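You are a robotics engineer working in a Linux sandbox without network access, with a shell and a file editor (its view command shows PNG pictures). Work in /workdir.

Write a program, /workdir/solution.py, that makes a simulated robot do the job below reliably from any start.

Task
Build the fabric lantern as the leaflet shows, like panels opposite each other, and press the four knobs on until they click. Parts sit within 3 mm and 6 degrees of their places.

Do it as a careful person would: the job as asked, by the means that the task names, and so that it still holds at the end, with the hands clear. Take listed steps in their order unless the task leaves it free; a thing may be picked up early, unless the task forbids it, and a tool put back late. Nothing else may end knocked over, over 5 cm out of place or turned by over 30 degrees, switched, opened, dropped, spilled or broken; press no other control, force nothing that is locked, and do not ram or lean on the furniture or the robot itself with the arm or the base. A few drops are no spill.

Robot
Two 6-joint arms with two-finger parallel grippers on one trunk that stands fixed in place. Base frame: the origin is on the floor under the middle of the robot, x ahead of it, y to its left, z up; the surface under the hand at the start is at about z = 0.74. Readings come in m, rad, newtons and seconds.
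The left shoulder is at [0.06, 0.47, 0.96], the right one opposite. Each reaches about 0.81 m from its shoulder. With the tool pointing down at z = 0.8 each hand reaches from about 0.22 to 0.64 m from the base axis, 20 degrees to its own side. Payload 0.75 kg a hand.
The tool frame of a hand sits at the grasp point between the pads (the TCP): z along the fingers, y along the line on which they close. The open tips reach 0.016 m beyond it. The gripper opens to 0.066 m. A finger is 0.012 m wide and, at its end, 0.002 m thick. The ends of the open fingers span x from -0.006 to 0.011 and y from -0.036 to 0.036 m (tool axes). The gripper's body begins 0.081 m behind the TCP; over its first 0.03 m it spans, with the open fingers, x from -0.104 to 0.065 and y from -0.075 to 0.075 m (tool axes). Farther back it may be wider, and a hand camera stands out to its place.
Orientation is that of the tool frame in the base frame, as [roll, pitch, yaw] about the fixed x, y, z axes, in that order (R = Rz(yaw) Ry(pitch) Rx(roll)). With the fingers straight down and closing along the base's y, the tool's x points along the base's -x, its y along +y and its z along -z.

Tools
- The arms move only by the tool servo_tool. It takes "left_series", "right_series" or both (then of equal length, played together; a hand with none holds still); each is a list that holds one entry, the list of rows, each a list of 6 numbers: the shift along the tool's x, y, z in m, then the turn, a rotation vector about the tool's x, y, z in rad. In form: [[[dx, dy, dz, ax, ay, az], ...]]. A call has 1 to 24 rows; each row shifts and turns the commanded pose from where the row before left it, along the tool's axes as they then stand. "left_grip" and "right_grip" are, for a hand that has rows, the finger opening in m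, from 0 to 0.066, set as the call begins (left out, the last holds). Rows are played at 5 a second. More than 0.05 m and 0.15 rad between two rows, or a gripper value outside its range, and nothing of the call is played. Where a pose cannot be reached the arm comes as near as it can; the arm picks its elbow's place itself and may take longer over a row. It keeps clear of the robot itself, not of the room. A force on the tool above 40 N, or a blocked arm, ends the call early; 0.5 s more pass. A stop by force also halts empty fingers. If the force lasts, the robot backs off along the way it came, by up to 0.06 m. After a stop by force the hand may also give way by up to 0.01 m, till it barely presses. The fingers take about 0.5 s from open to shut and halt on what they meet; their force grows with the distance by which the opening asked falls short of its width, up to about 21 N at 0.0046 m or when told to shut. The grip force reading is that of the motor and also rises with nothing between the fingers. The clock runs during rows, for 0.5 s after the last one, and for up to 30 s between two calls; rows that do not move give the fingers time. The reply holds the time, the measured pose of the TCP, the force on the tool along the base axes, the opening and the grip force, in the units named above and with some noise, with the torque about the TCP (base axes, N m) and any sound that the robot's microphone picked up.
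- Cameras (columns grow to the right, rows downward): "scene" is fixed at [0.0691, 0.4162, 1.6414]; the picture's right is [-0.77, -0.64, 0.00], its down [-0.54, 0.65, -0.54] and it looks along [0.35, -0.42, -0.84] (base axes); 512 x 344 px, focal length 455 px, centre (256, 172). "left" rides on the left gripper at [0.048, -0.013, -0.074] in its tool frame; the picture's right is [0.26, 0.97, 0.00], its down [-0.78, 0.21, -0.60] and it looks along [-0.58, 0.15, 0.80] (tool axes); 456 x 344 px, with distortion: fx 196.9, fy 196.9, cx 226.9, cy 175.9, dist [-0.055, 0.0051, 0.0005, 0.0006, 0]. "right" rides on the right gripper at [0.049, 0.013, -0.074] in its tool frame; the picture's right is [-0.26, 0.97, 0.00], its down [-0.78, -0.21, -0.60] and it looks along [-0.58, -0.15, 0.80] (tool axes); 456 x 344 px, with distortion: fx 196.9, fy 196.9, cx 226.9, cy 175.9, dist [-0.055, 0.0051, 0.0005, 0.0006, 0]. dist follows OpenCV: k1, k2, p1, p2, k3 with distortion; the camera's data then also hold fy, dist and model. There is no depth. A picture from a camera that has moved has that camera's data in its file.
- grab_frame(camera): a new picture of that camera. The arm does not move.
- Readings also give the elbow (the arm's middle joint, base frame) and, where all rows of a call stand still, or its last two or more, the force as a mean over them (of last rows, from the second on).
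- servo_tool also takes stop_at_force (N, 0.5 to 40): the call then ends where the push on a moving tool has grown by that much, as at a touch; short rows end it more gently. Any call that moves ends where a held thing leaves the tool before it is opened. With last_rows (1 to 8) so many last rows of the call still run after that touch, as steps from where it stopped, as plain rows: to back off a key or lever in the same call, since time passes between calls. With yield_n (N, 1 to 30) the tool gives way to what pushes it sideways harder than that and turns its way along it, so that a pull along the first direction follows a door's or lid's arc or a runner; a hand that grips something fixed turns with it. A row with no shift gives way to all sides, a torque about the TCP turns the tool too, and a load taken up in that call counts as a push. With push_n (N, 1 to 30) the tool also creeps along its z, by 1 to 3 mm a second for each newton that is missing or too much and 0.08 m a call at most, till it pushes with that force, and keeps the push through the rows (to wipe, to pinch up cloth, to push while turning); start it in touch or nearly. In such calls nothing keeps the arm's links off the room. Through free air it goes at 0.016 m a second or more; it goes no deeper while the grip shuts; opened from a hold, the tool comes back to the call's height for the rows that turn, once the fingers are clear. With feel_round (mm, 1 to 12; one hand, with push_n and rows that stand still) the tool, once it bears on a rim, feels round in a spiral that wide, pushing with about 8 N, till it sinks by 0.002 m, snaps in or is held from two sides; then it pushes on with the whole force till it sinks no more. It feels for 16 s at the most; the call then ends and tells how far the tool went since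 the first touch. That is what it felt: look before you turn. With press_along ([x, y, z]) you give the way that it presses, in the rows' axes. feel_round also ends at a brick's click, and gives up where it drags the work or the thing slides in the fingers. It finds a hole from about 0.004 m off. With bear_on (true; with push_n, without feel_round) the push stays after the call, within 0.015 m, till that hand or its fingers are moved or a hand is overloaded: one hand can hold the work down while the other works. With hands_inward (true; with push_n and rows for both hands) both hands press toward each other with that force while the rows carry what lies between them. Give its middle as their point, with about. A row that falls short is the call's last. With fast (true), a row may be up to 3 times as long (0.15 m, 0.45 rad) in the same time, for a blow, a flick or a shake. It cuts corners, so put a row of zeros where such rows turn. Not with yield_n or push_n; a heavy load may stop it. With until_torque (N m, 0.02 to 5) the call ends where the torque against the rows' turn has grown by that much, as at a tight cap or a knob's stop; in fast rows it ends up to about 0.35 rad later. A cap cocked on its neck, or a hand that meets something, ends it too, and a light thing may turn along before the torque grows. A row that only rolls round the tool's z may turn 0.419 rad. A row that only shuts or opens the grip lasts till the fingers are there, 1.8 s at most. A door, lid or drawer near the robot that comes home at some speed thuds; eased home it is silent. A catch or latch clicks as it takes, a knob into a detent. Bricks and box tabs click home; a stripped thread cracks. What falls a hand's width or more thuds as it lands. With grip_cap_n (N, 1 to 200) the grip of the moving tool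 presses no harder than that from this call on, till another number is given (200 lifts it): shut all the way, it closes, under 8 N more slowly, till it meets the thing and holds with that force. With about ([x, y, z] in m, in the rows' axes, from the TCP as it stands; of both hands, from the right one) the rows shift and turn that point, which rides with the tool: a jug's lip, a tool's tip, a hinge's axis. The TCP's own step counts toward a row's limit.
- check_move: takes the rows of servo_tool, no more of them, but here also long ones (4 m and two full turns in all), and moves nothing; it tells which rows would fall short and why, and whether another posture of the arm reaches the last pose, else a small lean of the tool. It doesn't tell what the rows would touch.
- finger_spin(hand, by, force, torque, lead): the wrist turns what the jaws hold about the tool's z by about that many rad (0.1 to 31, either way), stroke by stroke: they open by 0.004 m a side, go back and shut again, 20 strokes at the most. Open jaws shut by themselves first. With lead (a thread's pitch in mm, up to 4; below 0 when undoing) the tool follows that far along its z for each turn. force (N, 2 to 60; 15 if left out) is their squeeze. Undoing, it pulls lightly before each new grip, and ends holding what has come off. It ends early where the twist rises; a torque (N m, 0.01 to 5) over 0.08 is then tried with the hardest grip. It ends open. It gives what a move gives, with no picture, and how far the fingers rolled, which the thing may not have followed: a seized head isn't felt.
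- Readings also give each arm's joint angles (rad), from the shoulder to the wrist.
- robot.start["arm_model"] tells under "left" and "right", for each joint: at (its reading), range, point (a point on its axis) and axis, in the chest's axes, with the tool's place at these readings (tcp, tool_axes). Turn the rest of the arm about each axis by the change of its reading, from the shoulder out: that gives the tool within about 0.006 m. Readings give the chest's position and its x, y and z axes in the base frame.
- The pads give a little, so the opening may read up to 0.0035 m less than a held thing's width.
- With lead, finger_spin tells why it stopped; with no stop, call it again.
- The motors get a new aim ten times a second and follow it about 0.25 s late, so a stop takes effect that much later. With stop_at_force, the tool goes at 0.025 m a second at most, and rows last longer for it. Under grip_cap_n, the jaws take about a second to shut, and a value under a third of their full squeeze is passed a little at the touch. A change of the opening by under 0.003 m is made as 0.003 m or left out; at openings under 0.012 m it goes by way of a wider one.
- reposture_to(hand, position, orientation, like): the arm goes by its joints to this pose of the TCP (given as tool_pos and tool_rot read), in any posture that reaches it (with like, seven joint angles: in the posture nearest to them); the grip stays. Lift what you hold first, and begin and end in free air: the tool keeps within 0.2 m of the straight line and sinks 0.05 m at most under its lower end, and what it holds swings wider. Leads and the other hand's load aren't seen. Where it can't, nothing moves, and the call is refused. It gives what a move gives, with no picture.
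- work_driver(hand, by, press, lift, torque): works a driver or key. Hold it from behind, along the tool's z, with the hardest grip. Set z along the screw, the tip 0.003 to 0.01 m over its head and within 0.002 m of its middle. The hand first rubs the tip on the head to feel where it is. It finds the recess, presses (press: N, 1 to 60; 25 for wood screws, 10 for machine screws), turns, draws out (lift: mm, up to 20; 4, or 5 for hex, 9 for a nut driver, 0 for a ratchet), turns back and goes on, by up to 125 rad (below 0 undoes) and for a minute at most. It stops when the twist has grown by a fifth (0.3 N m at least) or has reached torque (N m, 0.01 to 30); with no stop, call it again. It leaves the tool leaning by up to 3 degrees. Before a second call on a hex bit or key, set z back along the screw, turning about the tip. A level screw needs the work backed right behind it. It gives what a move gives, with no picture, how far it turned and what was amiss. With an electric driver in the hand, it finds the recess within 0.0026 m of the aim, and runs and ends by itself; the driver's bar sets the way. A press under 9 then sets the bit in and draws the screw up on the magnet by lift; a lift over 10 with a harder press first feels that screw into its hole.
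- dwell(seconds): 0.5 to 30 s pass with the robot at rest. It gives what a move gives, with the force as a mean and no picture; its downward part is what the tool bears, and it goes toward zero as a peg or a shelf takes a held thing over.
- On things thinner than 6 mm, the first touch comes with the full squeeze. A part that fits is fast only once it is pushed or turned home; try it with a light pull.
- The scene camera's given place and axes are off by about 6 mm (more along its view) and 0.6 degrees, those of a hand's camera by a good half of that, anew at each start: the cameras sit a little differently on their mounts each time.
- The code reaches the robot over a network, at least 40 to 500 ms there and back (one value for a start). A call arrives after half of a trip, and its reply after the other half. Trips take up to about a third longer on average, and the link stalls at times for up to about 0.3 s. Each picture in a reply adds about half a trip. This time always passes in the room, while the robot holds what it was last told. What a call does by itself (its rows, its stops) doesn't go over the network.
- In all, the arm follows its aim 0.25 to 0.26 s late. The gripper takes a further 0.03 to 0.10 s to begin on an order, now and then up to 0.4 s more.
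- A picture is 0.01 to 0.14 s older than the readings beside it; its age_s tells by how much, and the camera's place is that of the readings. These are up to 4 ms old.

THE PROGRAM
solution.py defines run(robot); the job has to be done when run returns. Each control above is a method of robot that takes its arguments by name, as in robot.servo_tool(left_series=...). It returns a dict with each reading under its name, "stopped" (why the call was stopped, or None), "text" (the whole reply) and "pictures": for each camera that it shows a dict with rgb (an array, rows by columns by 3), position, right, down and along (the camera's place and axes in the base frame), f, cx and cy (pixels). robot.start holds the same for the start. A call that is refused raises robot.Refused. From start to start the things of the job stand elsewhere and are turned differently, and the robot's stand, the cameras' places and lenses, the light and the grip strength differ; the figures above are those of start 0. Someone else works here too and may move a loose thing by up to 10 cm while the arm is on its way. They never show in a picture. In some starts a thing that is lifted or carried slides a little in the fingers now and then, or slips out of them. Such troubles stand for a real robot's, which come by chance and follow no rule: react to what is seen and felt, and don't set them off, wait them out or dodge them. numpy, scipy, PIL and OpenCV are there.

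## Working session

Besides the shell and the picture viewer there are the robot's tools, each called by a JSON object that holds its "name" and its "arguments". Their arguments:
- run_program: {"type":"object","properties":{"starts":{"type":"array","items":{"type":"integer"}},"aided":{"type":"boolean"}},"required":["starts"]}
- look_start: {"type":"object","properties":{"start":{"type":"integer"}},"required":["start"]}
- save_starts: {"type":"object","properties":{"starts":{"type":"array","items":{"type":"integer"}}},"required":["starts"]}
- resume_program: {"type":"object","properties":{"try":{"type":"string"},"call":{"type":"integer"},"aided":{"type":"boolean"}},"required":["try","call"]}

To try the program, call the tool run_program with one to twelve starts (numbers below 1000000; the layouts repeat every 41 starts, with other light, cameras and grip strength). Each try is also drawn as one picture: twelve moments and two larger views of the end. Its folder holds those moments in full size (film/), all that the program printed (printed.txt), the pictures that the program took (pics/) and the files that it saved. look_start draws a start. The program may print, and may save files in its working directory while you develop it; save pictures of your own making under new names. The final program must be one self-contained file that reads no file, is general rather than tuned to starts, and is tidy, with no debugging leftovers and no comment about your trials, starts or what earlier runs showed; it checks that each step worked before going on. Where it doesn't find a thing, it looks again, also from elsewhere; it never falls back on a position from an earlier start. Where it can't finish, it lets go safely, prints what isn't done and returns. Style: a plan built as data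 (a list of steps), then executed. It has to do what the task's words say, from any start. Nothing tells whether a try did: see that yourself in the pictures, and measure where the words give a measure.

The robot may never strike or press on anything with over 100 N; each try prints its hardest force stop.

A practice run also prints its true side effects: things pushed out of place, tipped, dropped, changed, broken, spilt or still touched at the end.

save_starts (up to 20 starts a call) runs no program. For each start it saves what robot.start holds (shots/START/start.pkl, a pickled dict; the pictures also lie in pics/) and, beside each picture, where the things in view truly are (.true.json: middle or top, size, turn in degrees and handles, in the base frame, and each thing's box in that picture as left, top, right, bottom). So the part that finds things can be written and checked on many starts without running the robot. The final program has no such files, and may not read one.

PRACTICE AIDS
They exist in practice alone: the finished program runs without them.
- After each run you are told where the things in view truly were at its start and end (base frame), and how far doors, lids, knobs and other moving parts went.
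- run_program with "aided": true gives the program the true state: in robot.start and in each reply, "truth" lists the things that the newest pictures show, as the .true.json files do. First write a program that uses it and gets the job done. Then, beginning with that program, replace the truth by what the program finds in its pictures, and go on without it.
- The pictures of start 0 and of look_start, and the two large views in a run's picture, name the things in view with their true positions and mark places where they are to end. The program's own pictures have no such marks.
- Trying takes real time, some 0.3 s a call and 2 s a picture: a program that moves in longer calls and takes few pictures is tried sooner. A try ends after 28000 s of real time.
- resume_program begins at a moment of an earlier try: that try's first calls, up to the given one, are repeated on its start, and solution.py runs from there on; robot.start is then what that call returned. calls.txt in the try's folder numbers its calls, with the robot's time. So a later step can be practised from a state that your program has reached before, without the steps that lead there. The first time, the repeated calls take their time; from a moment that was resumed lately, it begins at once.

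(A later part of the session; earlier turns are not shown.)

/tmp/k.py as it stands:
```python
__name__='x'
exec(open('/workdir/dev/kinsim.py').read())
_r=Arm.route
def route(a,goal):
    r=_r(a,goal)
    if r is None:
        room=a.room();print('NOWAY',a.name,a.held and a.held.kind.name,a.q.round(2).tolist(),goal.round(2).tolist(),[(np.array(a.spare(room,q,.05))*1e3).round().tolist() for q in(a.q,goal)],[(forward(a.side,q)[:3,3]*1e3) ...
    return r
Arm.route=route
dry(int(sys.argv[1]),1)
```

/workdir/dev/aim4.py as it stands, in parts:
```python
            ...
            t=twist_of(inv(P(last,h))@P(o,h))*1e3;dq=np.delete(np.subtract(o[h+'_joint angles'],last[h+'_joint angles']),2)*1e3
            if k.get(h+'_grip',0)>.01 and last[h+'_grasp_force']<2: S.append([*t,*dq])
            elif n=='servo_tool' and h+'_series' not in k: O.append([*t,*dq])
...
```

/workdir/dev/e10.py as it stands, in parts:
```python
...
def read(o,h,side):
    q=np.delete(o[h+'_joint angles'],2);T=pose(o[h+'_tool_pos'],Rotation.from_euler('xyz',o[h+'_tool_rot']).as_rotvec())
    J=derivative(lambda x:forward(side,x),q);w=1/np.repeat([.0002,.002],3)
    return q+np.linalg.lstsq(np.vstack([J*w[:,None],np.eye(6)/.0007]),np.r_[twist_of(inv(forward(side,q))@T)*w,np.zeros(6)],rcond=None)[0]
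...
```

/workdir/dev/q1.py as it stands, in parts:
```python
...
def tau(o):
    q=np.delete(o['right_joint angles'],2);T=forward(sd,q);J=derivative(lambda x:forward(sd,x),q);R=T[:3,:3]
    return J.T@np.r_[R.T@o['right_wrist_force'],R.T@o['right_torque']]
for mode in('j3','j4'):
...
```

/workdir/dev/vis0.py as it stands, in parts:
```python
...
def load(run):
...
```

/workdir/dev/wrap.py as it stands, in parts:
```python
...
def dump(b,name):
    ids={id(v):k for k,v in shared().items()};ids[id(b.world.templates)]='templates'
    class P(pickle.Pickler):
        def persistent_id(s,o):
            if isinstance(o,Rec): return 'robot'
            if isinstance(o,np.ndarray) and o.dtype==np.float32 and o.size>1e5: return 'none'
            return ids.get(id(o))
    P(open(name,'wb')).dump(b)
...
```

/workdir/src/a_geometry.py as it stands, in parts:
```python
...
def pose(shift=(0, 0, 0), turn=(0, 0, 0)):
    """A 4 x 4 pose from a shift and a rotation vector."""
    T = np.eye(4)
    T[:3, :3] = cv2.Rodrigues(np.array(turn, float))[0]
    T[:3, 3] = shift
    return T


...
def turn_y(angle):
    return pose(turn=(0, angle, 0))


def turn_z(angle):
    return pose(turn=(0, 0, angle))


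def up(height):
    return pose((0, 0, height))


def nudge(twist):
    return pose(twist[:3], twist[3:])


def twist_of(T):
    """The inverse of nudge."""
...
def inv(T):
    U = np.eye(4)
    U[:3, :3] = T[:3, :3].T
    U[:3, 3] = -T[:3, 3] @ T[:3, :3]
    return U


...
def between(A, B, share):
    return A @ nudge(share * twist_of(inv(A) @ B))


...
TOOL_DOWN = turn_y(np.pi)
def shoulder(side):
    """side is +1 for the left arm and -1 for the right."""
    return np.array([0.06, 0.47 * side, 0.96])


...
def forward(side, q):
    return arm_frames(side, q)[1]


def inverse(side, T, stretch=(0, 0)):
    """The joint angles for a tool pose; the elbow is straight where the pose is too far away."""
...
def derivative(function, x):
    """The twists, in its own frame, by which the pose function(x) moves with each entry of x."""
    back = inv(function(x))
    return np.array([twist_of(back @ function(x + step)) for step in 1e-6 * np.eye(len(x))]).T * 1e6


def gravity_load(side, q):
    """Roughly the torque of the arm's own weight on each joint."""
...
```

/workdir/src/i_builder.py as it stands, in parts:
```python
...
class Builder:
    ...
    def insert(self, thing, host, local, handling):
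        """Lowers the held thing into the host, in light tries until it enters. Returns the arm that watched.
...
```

```bash
cd /workdir && cat > dev/q2.py <<'E'
exec(open('/workdir/src/a_geometry.py').read())
import pickle,sys,glob
np.set_printoptions(suppress=True,precision=2,linewidth=200)
X=[]
for d in sorted(glob.glob('runs/022_*')):
    rec,M=pickle.load(open(d+'/rec2.pkl','rb'));T={};age={};way={}
    for n,(c,k,o) in enumerate(rec):
        if c=='reposture_to':
            T[k['hand']]=pose(k['position'],Rotation.from_euler('xyz',k['orientation']).as_rotvec());age[k['hand']]=0
        for h,sd in(('left',1),('right',-1)):
            rows=k.get(h+'_series',[[]])[0] if isinstance(k,dict) else []
            if not len(rows) or not np.any(rows): continue
            path=[inverse(sd,T[h])]
            for r in rows: T[h]=T[h]@nudge(np.round(r,4));path.append(inverse(sd,T[h]))
            age[h]+=1
            if not o['stopped']: X.append((d,n,sd,age[h],T[h],np.array(path),np.delete(o[h+'_joint angles'],2),o[h+'_tool_pos']))
pickle.dump(X,open('/tmp/X.pkl','wb'));print(len(X))
A=np.array([x[3] for x in X]);R=np.array([x[6]-x[5][-1] for x in X])*1e3
for a,b in((0,10),(10,30),(30,100),(100,300),(300,2000)):
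    m=(A>=a)&(A<b);print(a,b,m.sum(),np.median(R[m],0),1.48*np.median(abs(R[m]-np.median(R[m],0)),0))
E
python dev/q2.py
```

```text
5093
0 10 278 [ 0.64 12.26  5.1  -0.6  -0.12  0.53] [ 5.47  9.13 11.52  3.82  4.41  7.75]
10 30 509 [ 0.15 10.68  6.99 -0.67  0.5  -0.5 ] [ 4.57  8.18 11.06  4.23  5.05  6.96]
30 100 1043 [-0.24 12.5   5.18  0.32  1.36 -1.49] [ 2.96  8.49 10.61  4.08  6.47  6.04]
100 300 1548 [-0.61 17.32 -1.49  0.4   7.4  -3.31] [ 2.35 11.63 10.53  5.8  11.86  7.71]
300 2000 1715 [-1.16 20.51 -3.32  7.75 11.19 -0.86] [ 2.39 13.78  9.7   8.95 14.92 14.06]
```

```bash
cd /workdir && cat > dev/q3.py <<'E'
exec(open('/workdir/src/a_geometry.py').read())
import pickle,sys,glob
np.set_printoptions(suppress=True,precision=1,linewidth=200)
C=[]
for d in sorted(glob.glob('runs/022_*')):
    rec,M=pickle.load(open(d+'/rec2.pkl','rb'))
    C.append([(c,k,{a:b for a,b in o.items() if a not in('pictures','truth')}) for c,k,o in rec if c in('reposture_to','servo_tool')])
pickle.dump(C,open('/tmp/C.pkl','wb'))
E
python dev/q3.py; cat > dev/q4.py <<'E'
exec(open('/workdir/src/a_geometry.py').read())
import pickle,sys,glob
np.set_printoptions(suppress=True,precision=1,linewidth=200)
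C=pickle.load(open('/tmp/C.pkl','rb'))
def integ(f,g=lambda T:T):
  X=[]
  for i,rec in enumerate(C):
    T={};age={}
    for n,(c,k,o) in enumerate(rec):
        if c=='reposture_to':
            T[k['hand']]=pose(k['position'],Rotation.from_euler('xyz',k['orientation']).as_rotvec());age[k['hand']]=0
        for h,sd in(('left',1),('right',-1)):
            rows=k.get(h+'_series',[[]])[0]
            if not len(rows) or not np.any(rows): continue
            for r in rows: T[h]=T[h]@nudge(f(np.array(r)))
            T[h]=g(T[h]);age[h]+=1
            if not o['stopped']: X.append((i,sd,age[h],*(np.delete(o[h+'_joint angles'],2)-inverse(sd,T[h]))*1e3))
  return np.array(X)
if __name__=='__main__':
 for name,f in dict(none=lambda r:r,r44=lambda r:r.round(4),r43=lambda r:np.r_[r[:3].round(4),r[3:].round(3)],r55=lambda r:r.round(5)).items():
    X=integ(f);A=X[:,2];R=X[:,3:]
    for a,b in((0,10),(30,100),(300,2000)):
        m=(A>=a)&(A<b);print(name,a,b,m.sum(),np.median(R[m],0),1.48*np.median(abs(R[m]-np.median(R[m],0)),0))
E
python dev/q4.py; head -c 900 runs/022_start8/calls.txt; ls runs/022_start8 | grep -v '^o0\|^o1\|^ck' | head
```

```text
none 0 10 278 [ 0.6 12.9  5.2 -0.7  0.2  0.8] [ 5.3  9.4 11.6  3.8  4.5  7.8]
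none 30 100 1043 [-0.7 11.9  5.9  0.5  2.  -2.3] [ 3.3  9.5 12.3  4.6  7.9  6.5]
none 300 2000 1715 [-12.7  33.2 -13.6  15.1  33.1 -19. ] [10.6 13.  35.5 12.  33.1 16.3]
r44 0 10 278 [ 0.6 12.3  5.1 -0.6 -0.1  0.5] [ 5.5  9.1 11.5  3.8  4.4  7.7]
r44 30 100 1043 [-0.2 12.5  5.2  0.3  1.4 -1.5] [ 3.   8.5 10.6  4.1  6.5  6. ]
r44 300 2000 1715 [-1.2 20.5 -3.3  7.7 11.2 -0.9] [ 2.4 13.8  9.7  8.9 14.9 14.1]
r43 0 10 278 [ 0.6 12.9  6.5 -0.7 -0.   0.9] [ 5.3 10.1 12.4  5.4  5.4  8.7]
r43 30 100 1043 [ 1.1 12.1  8.8  0.9 -0.2 -1.8] [ 5.4 15.4 20.1 11.8 17.3 12.5]
r43 300 2000 1715 [  3.   31.   -5.7   2.    3.6 -16.6] [104.8  71.4 119.3 371.8 161.6 163.2]
r55 0 10 278 [ 0.7 12.9  5.2 -0.7  0.2  0.8] [ 5.3  9.4 11.5  3.9  4.5  7.8]
r55 30 100 1043 [-0.7 12.   5.7  0.6  2.1 -2.3] [ 3.4  9.6 12.6  4.7  7.7  6.5]
r55 300 2000 1715 [-13.   33.2 -14.   15.   32.9 -19.1] [10.6 13.  36.  12.  33.  16.2]
1 2.0 s reposture_to
2 3.1 s reposture_to
3 5.5 s servo_tool
4 5.9 s grab_frame
5 9.4 s servo_tool
6 9.7 s grab_frame
7 13.3 s servo_tool
8 13.6 s grab_frame
9 17.7 s servo_tool
10 18.1 s grab_frame
11 21.1 s servo_tool
12 21.4 s grab_frame
13 27.4 s servo_tool
14 27.7 s grab_frame
15 33.4 s servo_tool
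16 33.7 s grab_frame
17 37.4 s servo_tool
18 37.7 s grab_frame
19 41.6 s servo_tool
20 42.0 s grab_frame
21 46.7 s servo_tool
22 47.0 s grab_frame
23 52.4 s servo_tool
24 52.7 s grab_frame
25 55.2 s servo_tool
26 55.5 s grab_frame
27 61.4 s servo_tool
28 61.7 s grab_frame
29 69.5 s servo_tool
30 73.7 s servo_tool
31 74.0 s grab_frame
32 76.2 s servo_tool
33 76.5 s grab_frame
34 78.8 s servo_tool
35 79.1 s grab_frame
36 89.4 s servo_tool
37 91.4 s servo_tool
38 91.7 s grab_frame
39 94.0 s servo_tool
40 94.3 s grab_frame
41 101.2 s servo_tool
42 101.5 s grab_frame
43 107.8 s servo_tool
44 10calls.txt
film
film.png
log.txt
pics
printed.txt
rec2.pkl
solution.py
```

```bash
cd /workdir && cat > dev/q5.py <<'E'
__name__='x'
exec(open('/workdir/dev/q4.py').read())
for name,f in dict(r4n=lambda r:r,r45=lambda r:r.round(5),d2=lambda r:np.radians(np.degrees(r).round(2)),q4=lambda r:Rotation.from_quat(Rotation.from_rotvec(r).as_quat().round(4)).as_rotvec()).items():
    X=integ(lambda r:np.r_[r[:3].round(4),f(r[3:])]);A=X[:,2];R=X[:,3:]
    for a,b in((0,10),(30,100),(300,2000)):
        m=(A>=a)&(A<b);print(name,a,b,m.sum(),np.median(R[m],0),1.48*np.median(abs(R[m]-np.median(R[m],0)),0))
E
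python dev/q5.py
```

```text
r4n 0 10 278 [ 0.7 12.3  5.3 -0.8  0.   0.6] [ 5.4  9.2 11.3  3.8  4.5  7.7]
r4n 30 100 1043 [-0.2 12.9  4.2  0.5  2.  -1.5] [ 2.8  8.8 10.4  4.2  6.4  5.6]
r4n 300 2000 1715 [ -1.4  28.4 -13.3   7.8  18.1   0.4] [ 4.2 23.5 29.5  7.4 34.2  8.2]
r45 0 10 278 [ 0.7 12.3  5.3 -0.8  0.   0.6] [ 5.4  9.3 11.3  3.8  4.5  7.6]
r45 30 100 1043 [-0.2 12.8  4.1  0.6  1.9 -1.5] [ 2.8  8.7 10.3  4.2  6.4  5.7]
r45 300 2000 1715 [ -1.4  28.4 -13.4   7.6  18.4   0.5] [ 4.3 23.6 29.8  7.5 34.4  8.3]
d2 0 10 278 [ 0.6 12.3  5.2 -0.6 -0.2  0.4] [ 5.4  9.3 11.3  3.7  4.4  7.8]
d2 30 100 1043 [ 0.2 12.3  5.2 -0.1  1.8 -1.4] [3.  7.5 9.  3.2 5.1 5.4]
d2 300 2000 1715 [ 1.7 16.4  6.   0.1  2.9  0.4] [3.3 8.4 5.5 2.8 4.1 4.2]
q4 0 10 278 [ 0.6 12.6  4.9 -0.6  0.1  0.5] [ 5.4  9.3 11.4  3.8  4.7  7.8]
q4 30 100 1043 [-0.  13.1  4.1 -0.4  1.9 -0.5] [ 3.2  9.7 10.1  4.4  6.5  6.2]
q4 300 2000 1715 [-0.5 20.   2.5  2.4  2.2  0.8] [ 3.9 13.8 10.7 14.  10.8 13.5]
```

```bash
cd /workdir && cat > dev/q6.py <<'E'
exec(open('/workdir/src/a_geometry.py').read())
import pickle,sys,glob
np.set_printoptions(suppress=True,precision=2,linewidth=200)
C=pickle.load(open('/tmp/C.pkl','rb'))
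f=lambda r:np.r_[r[:3].round(4),np.radians(np.degrees(r[3:]).round(2))]
def read(o,h,side):
    q=np.delete(o[h+'_joint angles'],2);T=pose(o[h+'_tool_pos'],Rotation.from_euler('xyz',o[h+'_tool_rot']).as_rotvec())
    J=derivative(lambda x:forward(side,x),q);w=1/np.repeat([.0002,.002],3)
    return q+np.linalg.lstsq(np.vstack([J*w[:,None],np.eye(6)/.0007]),np.r_[twist_of(inv(forward(side,q))@T)*w,np.zeros(6)],rcond=None)[0]
X=[];seg=0
for i,rec in enumerate(C):
    T={};age={};S={}
    for n,(c,k,o) in enumerate(rec):
        if c=='reposture_to':
            T[k['hand']]=pose(k['position'],Rotation.from_euler('xyz',k['orientation']).as_rotvec());age[k['hand']]=0;seg+=1;S[k['hand']]=seg
        for h,sd in(('left',1),('right',-1)):
            rows=k.get(h+'_series',[[]])[0]
            if not len(rows) or not np.any(rows): continue
            P=[T[h]]
            for r in rows: T[h]=T[h]@nudge(f(np.array(r)));P.append(T[h])
            age[h]+=1
            if not o['stopped']: X.append(dict(i=i,n=n,seg=S[h],sd=sd,age=age[h],P=np.array(P),Q=np.array([inverse(sd,p) for p in P]),q=read(o,h,sd),F=o[h+'_wrist_force'],g=o[h+'_grasp_force']))
pickle.dump(X,open('/tmp/X.pkl','wb'))
E
python dev/q6.py; cat > dev/q7.py <<'E'
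exec(open('/workdir/src/a_geometry.py').read())
import pickle
np.set_printoptions(suppress=True,precision=2,linewidth=200)
X=pickle.load(open('/tmp/X.pkl','rb'))
W=np.array([5,12,6.5,2.3,1.2,5.3])*1e-3
def state(Q):
    s=Q[0].copy()
    for q in Q[1:]: s=np.clip(s,q-W,q+W)
    return (s-Q[-1])/W
R=np.array([x['q']-x['Q'][-1] for x in X])*1e3;St=np.array([state(x['Q']) for x in X]);G=np.array([gravity_load(x['sd'],x['q']) for x in X])
seg=np.array([x['seg'] for x in X]);T=np.array([x['P'][-1] for x in X]);Q=np.array([x['Q'][-1] for x in X])
E=np.zeros_like(R)
for j in range(6):
    A=np.c_[St[:,j],G[:,j],St[:,j]*abs(G[:,j]),seg[:,None]==np.unique(seg)]
    w=np.ones(len(A))
    for _ in range(4):
        b=np.linalg.lstsq(A*w[:,None],R[:,j]*w,rcond=None)[0];E[:,j]=R[:,j]-A@b;w=1/np.sqrt(1+(E[:,j]/8)**2)
    if __name__=='__main__':print(j,b[:3],1.48*np.median(abs(E[:,j])))
E=E.clip(-10,10)
if __name__=='__main__':
  Ro=Rotation.from_matrix(T[:,:3,:3]);qq=Ro.as_quat();qq*=np.sign(qq[:,1:2])
  feats={**{'p%d'%k:T[:,k,3] for k in range(3)},**{'e%d'%k:Ro.as_euler('xyz')[:,k] for k in range(3)},**{'R%d%d'%(a,b):T[:,a,b] for a in range(3) for b in range(3)},**{'u%d'%k:qq[:,k] for k in range(4)},**{'v%d'%k:Ro.as_rotvec()[:,k] for k in range(3)},**{'q%d'%k:Q[:,k] for k in range(6)}}
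  for name,v in feats.items():
    fr=np.arange(30,2100,.5) if name[0]=='p' else np.arange(20,700,.1)
    Z=np.concatenate([abs(np.exp(2j*np.pi*ff[:,None]*v).astype('c8')@E[:,2:5].astype('c8')) for ff in np.array_split(fr,20)])*2/len(v)
    print(name,[(round(fr[Z[:,j].argmax()],1),round(float(Z[:,j].max()),2)) for j in range(3)])
E
python dev/q7.py | sed 's/np.float64//g'
```

```text
0 [ 3.32  0.   -0.  ] 2.1544788827204133
1 [4.66 2.62 1.01] 3.8791297713846027
2 [5.97 2.92 0.62] 4.926187916747039
3 [ 1.32 14.71  3.05] 2.4293455634594743
4 [1.55 8.91 1.2 ] 4.16300663371137
5 [4.27 0.   0.  ] 3.6582827971179857
p0 [((74.5), 0.47), ((1320.0), 0.22), ((107.0), 0.42)]
p1 [((202.5), 0.55), ((1252.5), 0.23), ((1061.0), 0.39)]
p2 [((79.5), 0.5), ((2040.0), 0.24), ((88.5), 0.36)]
e0 [((49.8), 0.49), ((186.0), 0.22), ((30.3), 0.34)]
e1 [((62.5), 0.42), ((610.0), 0.21), ((77.0), 0.36)]
e2 [((124.8), 0.43), ((58.6), 0.29), ((337.8), 0.36)]
R00 [((30.8), 0.67), ((20.3), 0.28), ((30.8), 0.52)]
R01 [((28.7), 0.45), ((92.5), 0.27), ((173.0), 0.37)]
R02 [((50.4), 0.4), ((467.7), 0.24), ((557.6), 0.3)]
R10 [((144.0), 0.49), ((689.5), 0.22), ((213.8), 0.41)]
R11 [((465.2), 0.42), ((45.7), 0.28), ((223.9), 0.33)]
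R12 [((347.5), 0.41), ((138.4), 0.22), ((64.3), 0.4)]
R20 [((529.8), 0.43), ((79.3), 0.2), ((67.2), 0.39)]
R21 [((51.1), 0.44), ((182.4), 0.27), ((51.9), 0.32)]
R22 [((36.1), 0.47), ((345.5), 0.19), ((93.0), 0.34)]
u0 [((99.5), 0.54), ((64.4), 0.29), ((76.7), 0.44)]
u1 [((75.6), 0.64), ((102.6), 0.27), ((122.4), 0.46)]
u2 [((49.1), 0.45), ((250.5), 0.2), ((121.9), 0.32)]
u3 [((113.0), 0.45), ((274.1), 0.22), ((151.5), 0.32)]
v0 [((197.9), 0.45), ((446.6), 0.24), ((44.3), 0.36)]
v1 [((622.7), 0.4), ((461.8), 0.21), ((451.7), 0.34)]
v2 [((33.7), 0.38), ((324.4), 0.21), ((683.2), 0.37)]
q0 [((35.0), 0.57), ((72.2), 0.28), ((34.1), 0.39)]
q1 [((246.2), 0.39), ((329.0), 0.24), ((267.3), 0.31)]
q2 [((198.8), 0.49), ((562.6), 0.21), ((363.8), 0.35)]
q3 [((47.3), 0.38), ((30.5), 0.26), ((398.7), 0.28)]
q4 [((24.6), 0.49), ((140.7), 0.21), ((595.2), 0.33)]
q5 [((35.5), 0.53), ((329.3), 0.25), ((53.1), 0.43)]
```

```bash
cd /workdir && cat > dev/q8.py <<'E'
__name__='x'
exec(open('/workdir/dev/q7.py').read())
u,c=np.unique(seg,return_counts=True);big=u[c>250];print(c[c>250])
Ro=Rotation.from_matrix(T[:,:3,:3]);qq=Ro.as_quat();qq*=np.sign(qq[:,1:2])
feats={**{'p%d'%k:T[:,k,3] for k in range(3)},**{'e%d'%k:Ro.as_euler('xyz')[:,k] for k in range(3)},**{'R%d%d'%(a,b):T[:,a,b] for a in range(3) for b in (0,2)},**{'u%d'%k:qq[:,k] for k in range(4)},**{'q%d'%k:Q[:,k] for k in range(2,5)}}
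for name,v in feats.items():
    fr=np.arange(100,2100,1.) if name[0]=='p' else np.arange(50,700,.25)
    Z=sum(abs(np.exp(2j*np.pi*fr[:,None]*v[seg==s])@E[seg==s,2:5]) for s in big)*2/c[c>250].sum()
    print(name,[(round(float(fr[Z[:,j].argmax()]),1),round(float(Z[:,j].max()),2)) for j in range(3)])
print(np.corrcoef(E.T))
print([np.corrcoef(E[1:,j],E[:-1,j])[0,1].round(2) for j in range(6)])
E
python dev/q8.py | sed 's/np.float64//g'
```

```text
[824 541 301 388 267 832 623]
p0 [(255.0, 0.81), (1770.0, 0.36), (1751.0, 0.51)]
p1 [(102.0, 0.91), (1264.0, 0.37), (760.0, 0.56)]
p2 [(108.0, 0.72), (135.0, 0.36), (1562.0, 0.57)]
e0 [(50.0, 0.67), (50.5, 0.34), (183.5, 0.5)]
e1 [(56.8, 0.66), (212.0, 0.36), (314.0, 0.52)]
e2 [(105.8, 0.7), (55.2, 0.4), (338.0, 0.59)]
R00 [(83.0, 0.77), (57.5, 0.43), (85.2, 0.58)]
R02 [(56.2, 0.69), (143.0, 0.33), (290.0, 0.48)]
R10 [(70.5, 0.89), (125.2, 0.35), (70.5, 0.64)]
R12 [(71.0, 0.72), (60.0, 0.33), (244.5, 0.54)]
R20 [(52.0, 0.74), (550.2, 0.38), (420.5, 0.57)]
R22 [(227.2, 0.62), (129.2, 0.31), (637.2, 0.56)]
u0 [(50.2, 0.91), (56.0, 0.49), (67.2, 0.64)]
u1 [(61.8, 1.18), (102.2, 0.43), (72.2, 0.71)]
u2 [(54.0, 0.7), (55.8, 0.36), (122.5, 0.58)]
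u3 [(105.8, 0.74), (72.2, 0.34), (675.0, 0.48)]
q2 [(552.0, 0.68), (61.2, 0.35), (552.0, 0.53)]
q3 [(52.8, 0.69), (50.2, 0.41), (65.5, 0.56)]
q4 [(71.0, 0.71), (517.2, 0.37), (342.5, 0.54)]
[[ 1.    0.02  0.03 -0.17 -0.04  0.39]
 [ 0.02  1.   -0.3  -0.03  0.23 -0.  ]
 [ 0.03 -0.3   1.    0.04 -0.7  -0.03]
 [-0.17 -0.03  0.04  1.   -0.05 -0.54]
 [-0.04  0.23 -0.7  -0.05  1.    0.02]
 [ 0.39 -0.   -0.03 -0.54  0.02  1.  ]]
[(0.26), (0.38), (0.15), (0.07), (0.09), (0.14)]
```

```bash
cd /workdir && cat > dev/q9.py <<'E'
__name__='x'
exec(open('/workdir/dev/q7.py').read())
def last(x):
    d=np.diff(x['Q'],axis=0);k=np.nonzero(abs(d).sum(1)>1e-9)[0]
    if not len(k): return np.zeros(12)
    k=k[-1];return np.r_[d[k],twist_of(inv(x['P'][k])@x['P'][k+1])]*1e3
L=np.array([last(x) for x in X]);s=norm(L[:,6:9],axis=1);r=norm(L[:,9:],axis=1)
free=np.array([x['g']<5 for x in X])
for a,b in((0,1),(1,2),(2,3),(3,4),(4,8),(8,14),(14,30),(30,60)):
  for c,d in((0,5),(5,15),(15,200)):
    m=(s>=a)&(s<b)&(r>=c)&(r<d)
    if m.sum()>25: print(a,b,c,d,m.sum(),free[m].mean().round(2),E[m].std(0),E[m][:,[1,2,4]].sum(1).std().round(1))
print(np.histogram(E[:,4],np.arange(-10,11,2))[0],np.histogram(E[:,3],np.arange(-10,11,2))[0])
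for a,b in((.5,.9),(.9,1.1),(1.1,1.4),(1.4,1.8),(1.8,2.6)):
    m=(Q[:,2]>a)&(Q[:,2]<b);print(a,b,m.sum(),E[m].std(0))
E
python dev/q9.py | sed 's/np.float64//g'
```

```text
0 1 0 5 104 0.0 [1.81 4.07 4.37 1.67 3.41 2.47] 4.1
0 1 5 15 53 0.15 [1.86 3.18 4.39 2.14 3.37 3.15] 3.8
0 1 15 200 31 0.0 [1.63 4.88 4.55 1.27 3.13 3.33] 4.5
1 2 0 5 84 0.07 [1.75 3.96 4.77 1.8  3.77 2.77] 3.9
1 2 5 15 168 0.33 [1.57 4.22 4.5  2.1  3.79 2.93] 5.1
1 2 15 200 32 0.47 [1.88 2.8  4.61 1.9  4.11 3.56] 2.7
2 3 0 5 491 0.06 [2.22 5.47 5.05 2.33 4.61 3.53] 6.2
2 3 5 15 225 0.19 [1.51 4.27 4.98 2.25 4.18 3.26] 5.2
3 4 0 5 764 0.02 [1.94 5.5  5.49 2.29 4.76 3.47] 6.2
3 4 5 15 261 0.04 [1.81 4.45 5.13 2.86 4.38 3.65] 6.0
3 4 15 200 30 0.57 [1.79 3.97 4.2  3.17 4.16 4.58] 5.1
4 8 0 5 252 0.01 [1.76 3.58 4.49 2.65 3.88 3.46] 4.1
4 8 5 15 489 0.03 [1.65 4.27 4.56 2.58 3.87 3.33] 6.7
4 8 15 200 141 0.56 [3.04 4.34 4.5  3.5  3.8  4.31] 7.1
8 14 0 5 100 0.86 [3.3  3.32 4.3  2.62 4.13 3.98] 3.6
8 14 5 15 136 0.01 [2.6  4.45 4.62 2.47 4.09 3.51] 5.3
8 14 15 200 485 0.32 [2.15 3.06 4.42 2.93 3.62 3.82] 4.2
14 30 5 15 83 0.01 [2.29 4.48 3.87 2.95 3.18 3.68] 4.6
14 30 15 200 663 0.59 [3.55 3.92 4.37 3.3  3.87 4.27] 4.1
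30 60 0 5 38 0.66 [3.75 4.48 5.44 4.22 4.67 5.22] 4.7
30 60 15 200 423 0.92 [4.21 4.87 6.04 3.32 4.98 4.73] 4.0
[183 215 458 752 964 924 722 479 223 173] [  35   46  227  738 1518 1479  731  214   57   48]
0.5 0.9 711 [1.91 5.26 6.17 2.53 5.17 3.45]
0.9 1.1 1845 [2.59 5.08 5.02 2.47 4.3  3.37]
1.1 1.4 926 [2.22 4.56 4.77 2.33 3.94 3.39]
1.4 1.8 953 [2.52 3.24 4.37 3.04 3.78 3.96]
1.8 2.6 656 [3.68 3.53 3.98 3.64 3.78 5.15]
```

```bash
cd /workdir
cat > dev/e11.py <<'E'
import pickle,sys
def read(o,h,side):
    q=np.delete(o[h+'_joint angles'],2);T=pose(o[h+'_tool_pos'],Rotation.from_euler('xyz',o[h+'_tool_rot']).as_rotvec())
    J=derivative(lambda x:forward(side,x),q);w=1/np.repeat([.0002,.002],3)
    return q+np.linalg.lstsq(np.vstack([J*w[:,None],np.eye(6)/.0007]),np.r_[twist_of(inv(forward(side,q))@T)*w,np.zeros(6)],rcond=None)[0]
def run(r):
    sys.stdout=open('log.txt','w');np.set_printoptions(suppress=True,linewidth=200,precision=2)
    rng=np.random.default_rng(1);h='right';sd=-1
    T=pose(shoulder(sd)*[1,1,0],(0,0,-.1))@pose((.5603,0,.9703))@turn_y(-.303)@TOOL_DOWN
    q0=inverse(sd,T);foot=lambda q:(turn_z(.1)@forward(sd,q)@inv(T)@up(-.115)@T)[:3,3]
    cmd=[None];D=[]
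    def rep(P):
        cmd[0]=P
        return r.reposture_to(hand=h,position=P[:3,3].tolist(),orientation=Rotation.from_matrix(P[:3,:3]).as_euler('xyz').tolist(),like=np.insert(inverse(sd,P),2,0).tolist())
    def row(P):
        x=twist_of(inv(cmd[0])@P);x=np.r_[x[:3].round(4),np.radians(np.degrees(x[3:]).round(2))];cmd[0]=cmd[0]@nudge(x);return x.tolist()
    Z=[[0.]*6]
    allm=[[('servo','z',0,0,1),('servo','z',1,0,1),('servo','z',1,0,4),('servo','z',1,5,1)],[('servo','zr',0,0,1),('servo','j',0,0,1),('servo','j',1,0,1),('servo','j',1,5,1)],[('rep','z',1,0,1),('rep','j',1,0,1),('rep','j',1,5,1),('rep','jr',0,0,1)]]
    key=np.argmin([norm(np.array(r.start['left_tool_pos'])-p) for p in KEYS])
    for how,kind,sp,sr,n in allm[key]:
        rep(up(.02)@T);X=[]
        for i in range(17):
            G=pose(rng.normal(0,sp*1e-3,3))@T@pose(turn=rng.normal(0,sr*1e-3,3));g=inverse(sd,G)
            if kind[0]=='z': S=up(.02 if kind=='z' else rng.uniform(.015,.035))@G
            else: S=forward(sd,g-np.array([16,32,34,9,-29,18])*1e-3*(1 if kind=='j' else rng.uniform(.9,1.5,6)))
            if how=='servo': o=r.servo_tool(right_series=[[row(S)]+Z*3+[row(between(S,G,(k+1)/n)) for k in range(n)]+Z*3])
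            else: rep(S);rep(G);o=r.dwell(seconds=.6)
            q=read(o,h,sd);c=inverse(sd,cmd[0]);X.append(np.r_[q-c,foot(q)-foot(c)]*1e3);D.append((how,kind,sp,sr,n,S,cmd[0],q,o))
            print('  ',X[-1])
        print('==',how,kind,sp,sr,n,np.mean(X[1:],0),np.std(X[1:],0))
    pickle.dump(D,open('d.pkl','wb'));sys.stdout.flush()
E
python - <<'E'
import pickle
print('KEYS=',[pickle.load(open(f'/workdir/shots/{s}/start.pkl','rb'))['left_tool_pos'] for s in (3,4,6)],file=open('/tmp/k.py','w'))
E
cat /tmp/k.py; cat src/a_geometry.py /tmp/k.py dev/e11.py > solution.py
```

```text
KEYS= [[0.3457, 0.2363, 1.0845], [0.328, 0.1313, 1.0209], [0.3308, 0.1266, 1.0516]]
```

{"name": "run_program", "arguments": {"starts": [3,4,6], "aided": true}}

```text
start 3: the program ran to its end; ended at 169 s after 72 calls; force stops 0; side effects: none; picture: runs/025_start3/film.png
truly, at the start (base frame, m): lantern base middle [0.311, -0.286, 0.752], turned 9.0 degrees; brass candle cup middle [0.522, -0.069, 0.75], turned 32.0 degrees; battery candle middle [0.606, 0.076, 0.769], turned 21.0 degrees; grooved post middle [0.567, 0.379, 0.835], turned -168.0 degrees; red lantern panel middle [0.558, -0.185, 0.815], turned -29.0 degrees; grooved post middle [0.578, 0.328, 0.835], turned 102.0 degrees; cream lantern panel middle [0.538, -0.222, 0.815], turned -29.0 degrees; grooved post middle [0.588, 0.277, 0.835], turned 102.0 degrees; red lantern panel middle [0.515, -0.264, 0.815], turned -29.0 degrees; grooved post middle [0.598, 0.226, 0.835], turned -168.0 degrees; cream lantern panel middle [0.488, -0.311, 0.815], turned -29.0 degrees; lantern top frame middle [0.489, 0.06, 0.768], turned 92.0 degrees; red knob middle [0.469, 0.215, 0.749], turned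 -141.0 degrees; red knob middle [0.367, 0.046, 0.749], turned -74.0 degrees; red knob middle [0.36, 0.102, 0.749], turned 68.0 degrees; red knob middle [0.432, 0.367, 0.749], turned -69.0 degrees
truly, at the end (base frame, m): lantern base middle [0.311, -0.286, 0.752], turned 9.0 degrees; brass candle cup middle [0.522, -0.069, 0.75], turned 32.0 degrees; battery candle middle [0.606, 0.076, 0.769], turned 21.0 degrees; grooved post middle [0.567, 0.379, 0.835], turned -168.0 degrees; red lantern panel middle [0.558, -0.185, 0.815], turned -29.0 degrees; grooved post middle [0.578, 0.328, 0.835], turned 102.0 degrees; cream lantern panel middle [0.538, -0.222, 0.815], turned -29.0 degrees; grooved post middle [0.588, 0.277, 0.835], turned 102.0 degrees; red lantern panel middle [0.515, -0.264, 0.815], turned -29.0 degrees; grooved post middle [0.598, 0.226, 0.835], turned -168.0 degrees; cream lantern panel middle [0.488, -0.311, 0.815], turned -29.0 degrees; lantern top frame middle [0.489, 0.06, 0.768], turned 92.0 degrees; red knob middle [0.469, 0.215, 0.749], turned -141.0 degrees; red knob middle [0.367, 0.046, 0.749], turned -74.0 degrees; red knob middle [0.36, 0.102, 0.749], turned 68.0 degrees; red knob middle [0.432, 0.367, 0.749], turned -69.0 degrees

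start 4: the program ran to its end; ended at 173 s after 72 calls; force stops 0; side effects: none; picture: runs/025_start4/film.png
truly, at the start (base frame, m): lantern base middle [0.506, -0.028, 0.752], turned 104.0 degrees; brass candle cup middle [0.362, -0.092, 0.75], turned 8.0 degrees; battery candle middle [0.241, -0.029, 0.769], turned -20.0 degrees; grooved post middle [0.54, 0.309, 0.835], turned 170.0 degrees; red lantern panel middle [0.481, -0.291, 0.815], turned 8.0 degrees; grooved post middle [0.532, 0.258, 0.835], turned 80.0 degrees; cream lantern panel middle [0.487, -0.332, 0.815], turned 8.0 degrees; grooved post middle [0.523, 0.206, 0.835], turned 80.0 degrees; red lantern panel middle [0.493, -0.379, 0.815], turned 8.0 degrees; grooved post middle [0.515, 0.155, 0.835], turned 170.0 degrees; cream lantern panel middle [0.501, -0.433, 0.815], turned 8.0 degrees; lantern top frame middle [0.309, 0.165, 0.768], turned 73.0 degrees; red knob middle [0.317, -0.029, 0.749], turned 123.0 degrees; red knob middle [0.304, -0.088, 0.749], turned -49.0 degrees; red knob middle [0.482, -0.143, 0.749], turned 93.0 degrees; red knob middle [0.444, 0.096, 0.749], turned -167.0 degrees
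truly, at the end (base frame, m): lantern base middle [0.506, -0.028, 0.752], turned 104.0 degrees; brass candle cup middle [0.362, -0.092, 0.75], turned 8.0 degrees; battery candle middle [0.241, -0.029, 0.769], turned -20.0 degrees; grooved post middle [0.54, 0.309, 0.835], turned 170.0 degrees; red lantern panel middle [0.481, -0.291, 0.815], turned 8.0 degrees; grooved post middle [0.532, 0.258, 0.835], turned 80.0 degrees; cream lantern panel middle [0.487, -0.332, 0.815], turned 8.0 degrees; grooved post middle [0.523, 0.206, 0.835], turned 80.0 degrees; red lantern panel middle [0.493, -0.379, 0.815], turned 8.0 degrees; grooved post middle [0.515, 0.155, 0.835], turned 170.0 degrees; cream lantern panel middle [0.501, -0.433, 0.815], turned 8.0 degrees; lantern top frame middle [0.309, 0.165, 0.768], turned 73.0 degrees; red knob middle [0.317, -0.029, 0.749], turned 123.0 degrees; red knob middle [0.304, -0.088, 0.749], turned -49.0 degrees; red knob middle [0.482, -0.143, 0.749], turned 93.0 degrees; red knob middle [0.444, 0.096, 0.749], turned -167.0 degrees

start 6: the program ran to its end; ended at 278 s after 208 calls; force stops 0; side effects: none; picture: runs/025_start6/film.png
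truly, at the start (base frame, m): lantern base middle [0.474, -0.084, 0.752], turned -94.0 degrees; brass candle cup middle [0.346, -0.135, 0.75], turned -128.0 degrees; battery candle middle [0.42, 0.041, 0.769], turned -103.0 degrees; grooved post middle [0.571, 0.307, 0.835], turned -169.0 degrees; red lantern panel middle [0.528, -0.25, 0.815], turned -34.0 degrees; grooved post middle [0.581, 0.256, 0.835], turned 101.0 degrees; cream lantern panel middle [0.505, -0.284, 0.815], turned -34.0 degrees; grooved post middle [0.59, 0.205, 0.835], turned 101.0 degrees; red lantern panel middle [0.478, -0.324, 0.815], turned -34.0 degrees; grooved post middle [0.6, 0.154, 0.835], turned -169.0 degrees; cream lantern panel middle [0.447, -0.369, 0.815], turned -34.0 degrees; lantern top frame middle [0.394, 0.205, 0.768], turned -145.0 degrees; red knob middle [0.281, -0.051, 0.749], turned -16.0 degrees; red knob middle [0.472, 0.055, 0.749], turned -171.0 degrees; red knob middle [0.554, 0.017, 0.749], turned 1.0 degrees; red knob middle [0.607, -0.058, 0.749], turned -129.0 degrees
truly, at the end (base frame, m): lantern base middle [0.474, -0.084, 0.752], turned -94.0 degrees; brass candle cup middle [0.346, -0.135, 0.75], turned -128.0 degrees; battery candle middle [0.42, 0.041, 0.769], turned -103.0 degrees; grooved post middle [0.571, 0.307, 0.835], turned -169.0 degrees; red lantern panel middle [0.528, -0.25, 0.815], turned -34.0 degrees; grooved post middle [0.581, 0.256, 0.835], turned 101.0 degrees; cream lantern panel middle [0.505, -0.284, 0.815], turned -34.0 degrees; grooved post middle [0.59, 0.205, 0.835], turned 101.0 degrees; red lantern panel middle [0.478, -0.324, 0.815], turned -34.0 degrees; grooved post middle [0.6, 0.154, 0.835], turned -169.0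 degrees; lantern top frame middle [0.394, 0.205, 0.768], turned -145.0 degrees; red knob middle [0.281, -0.051, 0.749], turned -16.0 degrees; red knob middle [0.472, 0.055, 0.749], turned -171.0 degrees; red knob middle [0.554, 0.017, 0.749], turned 1.0 degrees; red knob middle [0.607, -0.058, 0.749], turned -129.0 degrees; panel block middle [0.49, -0.307, 0.752], turned -124.0 degrees
```

```bash
cd /workdir && grep -h == runs/025_*/log.txt
```

```text
== servo z 0 0 1 [ 0.16 14.26  2.05  1.2   4.45 -0.73 -3.61  0.42 -8.94] [0.21 1.18 4.51 0.83 2.47 1.   1.01 0.15 1.59]
== servo z 1 0 1 [ -0.22  19.15  -0.87   1.91   4.53  -1.88  -3.22   0.39 -10.64] [1.27 4.17 4.46 0.4  2.51 1.34 1.07 0.65 2.72]
== servo z 1 0 4 [ -1.7   18.21   1.05   2.1    5.26  -4.71  -3.99  -0.48 -10.82] [0.92 2.88 3.19 0.39 1.76 1.19 0.79 0.47 2.13]
== servo z 1 5 1 [ -1.13  18.91   1.59  -0.84   4.29  -0.37  -3.96  -0.9  -11.35] [2.02 4.86 6.4  1.89 4.71 4.32 1.45 1.35 3.56]
== servo zr 0 0 1 [-0.48  9.97  4.38 -0.99  4.73  2.06 -4.01 -0.49 -7.39] [0.33 1.25 2.26 0.71 1.26 0.08 0.55 0.35 0.94]
== servo j 0 0 1 [-6.76  9.18  2.26 -0.11  4.04 -7.64 -3.   -4.06 -6.17] [1.23 2.24 4.45 2.54 3.68 2.27 0.5  0.59 0.87]
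== servo j 1 0 1 [-5.93  8.77  2.8  -2.51  4.56 -6.4  -3.3  -4.27 -6.15] [1.37 2.52 5.13 2.56 4.49 1.75 0.71 0.6  0.77]
== servo j 1 5 1 [-5.78 10.65  0.02 -1.52  5.25 -6.34 -2.77 -3.89 -6.26] [1.64 2.45 5.72 2.22 4.9  3.05 0.87 0.51 1.06]
== rep z 1 0 1 [ -0.6   18.97  -1.64   1.29   8.46   1.4   -4.13   0.1  -10.48] [1.84 3.12 1.76 1.13 1.17 2.42 0.47 0.84 1.7 ]
== rep j 1 0 1 [-4.27  8.39  4.53 -1.84  1.99 -8.   -3.06 -3.2  -6.41] [0.72 1.95 3.02 1.16 3.62 2.38 0.66 0.28 0.86]
== rep j 1 5 1 [-4.13  8.91  3.64 -1.85  2.28 -6.65 -2.9  -3.09 -6.4 ] [1.06 1.43 3.09 2.35 3.   3.16 0.4  0.26 0.63]
== rep jr 0 0 1 [-3.75  9.12  3.19 -2.2   3.27 -5.82 -3.07 -2.95 -6.41] [1.22 2.14 3.59 1.92 3.21 2.9  0.47 0.69 0.6 ]
```

```bash
cd /workdir && head -17 runs/025_start3/log.txt; echo; sed -n 19,35p runs/025_start4/log.txt; cat > dev/q10.py <<'E'
exec(open('/workdir/src/a_geometry.py').read())
import pickle
np.set_printoptions(suppress=True,precision=2,linewidth=200)
sd=-1
for s in(3,4,6):
    D=pickle.load(open(f'runs/025_start{s}/d.pkl','rb'))
    for k in range(4):
        S=D[17*k+1:17*k+17];X=[]
        for d in S:
            A=turn_z(.1)@forward(sd,d[7]);B=turn_z(.1)@d[6]
            X.append(np.r_[A[:3,3]-B[:3,3],Rotation.from_matrix(A[:3,:3]@B[:3,:3].T).as_rotvec()]*1e3)
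        X=np.array(X);print(S[0][:5],X.std(0),'radial at depth',np.array([(X[:,0]-h*X[:,4]).std() for h in(0,.04,.08,.12)]),'tang',np.array([(X[:,1]+h*X[:,3]).std() for h in(0,.04,.08,.12)]))
E
python dev/q10.py
```

```text
   [ 0.55 10.99  0.04 -1.92  7.68  7.17 -3.55 -0.02 -6.59]
   [  0.49  12.57   9.2   -0.1    0.92   0.22  -4.77   0.25 -10.32]
   [ 0.44 12.67  1.95 -0.16  2.7   0.12 -2.86  0.2  -7.93]
   [ 0.17 12.57  3.97 -0.03  3.76  0.19 -3.86  0.09 -8.64]
   [ 0.45 12.44 -0.15  0.06  7.6   0.21 -3.62  0.27 -7.33]
   [ 0.5  12.84 -1.63  0.08  7.47  0.22 -3.13  0.31 -7.02]
   [-0.07 13.63  0.17  1.67  5.8   0.09 -3.32  0.46 -8.  ]
   [ 0.04 15.02 -1.21  1.71  2.89  0.1  -2.11  0.54 -8.13]
   [ 0.12 15.   -0.23  1.73  3.82  0.11 -2.73  0.59 -8.52]
   [-0.05 14.86  1.5   1.68  3.69  0.09 -3.26  0.48 -9.04]
   [-0.12 15.41  0.33  1.79  4.16 -1.7  -3.07  0.41 -8.97]
   [ -0.18  15.55   8.76   1.69   0.48  -1.92  -4.83   0.34 -11.8 ]
   [  0.18  15.11   6.59   1.81   3.5   -1.88  -4.97   0.58 -10.96]
   [  0.16  15.19   7.15   1.8    3.07  -1.88  -5.03   0.56 -11.18]
   [  0.15  15.06   6.97   1.8    3.93  -1.88  -5.22   0.55 -11.08]
   [ 0.25 14.93 -3.5   1.83  7.65 -1.87 -2.79  0.62 -7.54]
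   [ 0.03 15.27 -7.1   1.76  9.78 -1.89 -2.26  0.48 -6.57]

   [-3.32  8.73  2.5  -6.97  3.79 -1.83 -2.95 -3.99 -5.98]
   [-6.84  8.11  5.66  1.68  0.07 -5.17 -2.81 -3.49 -6.55]
   [-7.39 13.75 -5.72  0.29 11.13 -9.1  -2.98 -4.34 -6.28]
   [-6.73  7.9   6.09  1.93  0.18 -8.84 -2.97 -3.47 -6.59]
   [-7.97 13.16 -5.14  1.96  7.8  -9.81 -2.09 -4.2  -5.97]
   [-7.11  8.39  0.1   1.69  3.73 -8.96 -2.09 -3.77 -4.94]
   [-5.14  9.76  4.26 -0.11  0.93 -9.05 -2.78 -3.21 -7.02]
   [-4.3   9.99  4.85 -1.75  1.03 -4.86 -3.04 -3.09 -7.37]
   [-7.97 11.82 -3.79  0.1   9.63 -8.84 -2.97 -4.72 -5.81]
   [-6.59  6.67  2.03 -0.06  5.75 -7.04 -3.17 -3.93 -4.78]
   [-6.99 10.3  -4.61 -0.36 10.83 -9.02 -2.89 -4.31 -4.74]
   [-5.14 10.21  6.19 -1.92  2.56 -2.95 -3.99 -3.53 -8.05]
   [-4.67  5.62  7.6  -8.73  2.48 -2.77 -3.94 -5.3  -5.97]
   [-7.31  8.78  3.1  -0.43  2.73 -9.1  -2.84 -4.52 -6.17]
   [-8.31  8.02  3.71  1.84  2.69 -9.04 -2.95 -4.39 -5.96]
   [-7.87  8.1   5.57  0.17  2.38 -8.88 -3.5  -4.63 -6.64]
   [-7.84  6.35  6.24  1.93  0.71 -8.9  -3.01 -4.1  -5.81]
('servo', 'z', 0, 0, 1) [0.69 0.1  1.6  0.68 2.96 0.85] radial at depth [0.69 0.8  0.91 1.02] tang [0.1  0.11 0.14 0.16]
('servo', 'z', 1, 0, 1) [0.65 0.65 2.73 0.13 4.92 0.93] radial at depth [0.65 0.77 0.92 1.09] tang [0.65 0.65 0.65 0.65]
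('servo', 'z', 1, 0, 4) [0.45 0.47 2.14 0.22 3.65 0.49] radial at depth [0.45 0.55 0.67 0.8 ] tang [0.47 0.47 0.47 0.47]
('servo', 'z', 1, 5, 1) [0.81 1.18 3.57 2.01 6.66 2.77] radial at depth [0.81 1.01 1.24 1.48] tang [1.18 1.24 1.3  1.36]
('servo', 'zr', 0, 0, 1) [0.39 0.28 0.94 0.7  1.67 0.31] radial at depth [0.39 0.44 0.5  0.56] tang [0.28 0.3  0.32 0.35]
('servo', 'j', 0, 0, 1) [0.44 0.51 0.87 2.12 1.86 1.38] radial at depth [0.44 0.45 0.47 0.5 ] tang [0.51 0.52 0.55 0.59]
('servo', 'j', 1, 0, 1) [0.55 0.55 0.78 2.2  2.83 0.94] radial at depth [0.55 0.59 0.65 0.72] tang [0.55 0.55 0.57 0.6 ]
('servo', 'j', 1, 5, 1) [0.65 0.59 1.06 1.94 2.99 2.38] radial at depth [0.65 0.72 0.8  0.88] tang [0.59 0.55 0.53 0.51]
('rep', 'z', 1, 0, 1) [0.24 0.87 1.71 0.5  3.15 1.2 ] radial at depth [0.24 0.29 0.38 0.48] tang [0.87 0.86 0.85 0.84]
('rep', 'j', 1, 0, 1) [0.34 0.26 0.87 1.07 3.24 1.87] radial at depth [0.34 0.44 0.55 0.67] tang [0.26 0.26 0.27 0.28]
('rep', 'j', 1, 5, 1) [0.27 0.26 0.63 1.78 1.91 2.32] radial at depth [0.27 0.3  0.35 0.41] tang [0.26 0.24 0.24 0.26]
('rep', 'jr', 0, 0, 1) [0.36 0.6  0.6  1.7  2.2  1.99] radial at depth [0.36 0.38 0.42 0.47] tang [0.6  0.63 0.66 0.7 ]
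```

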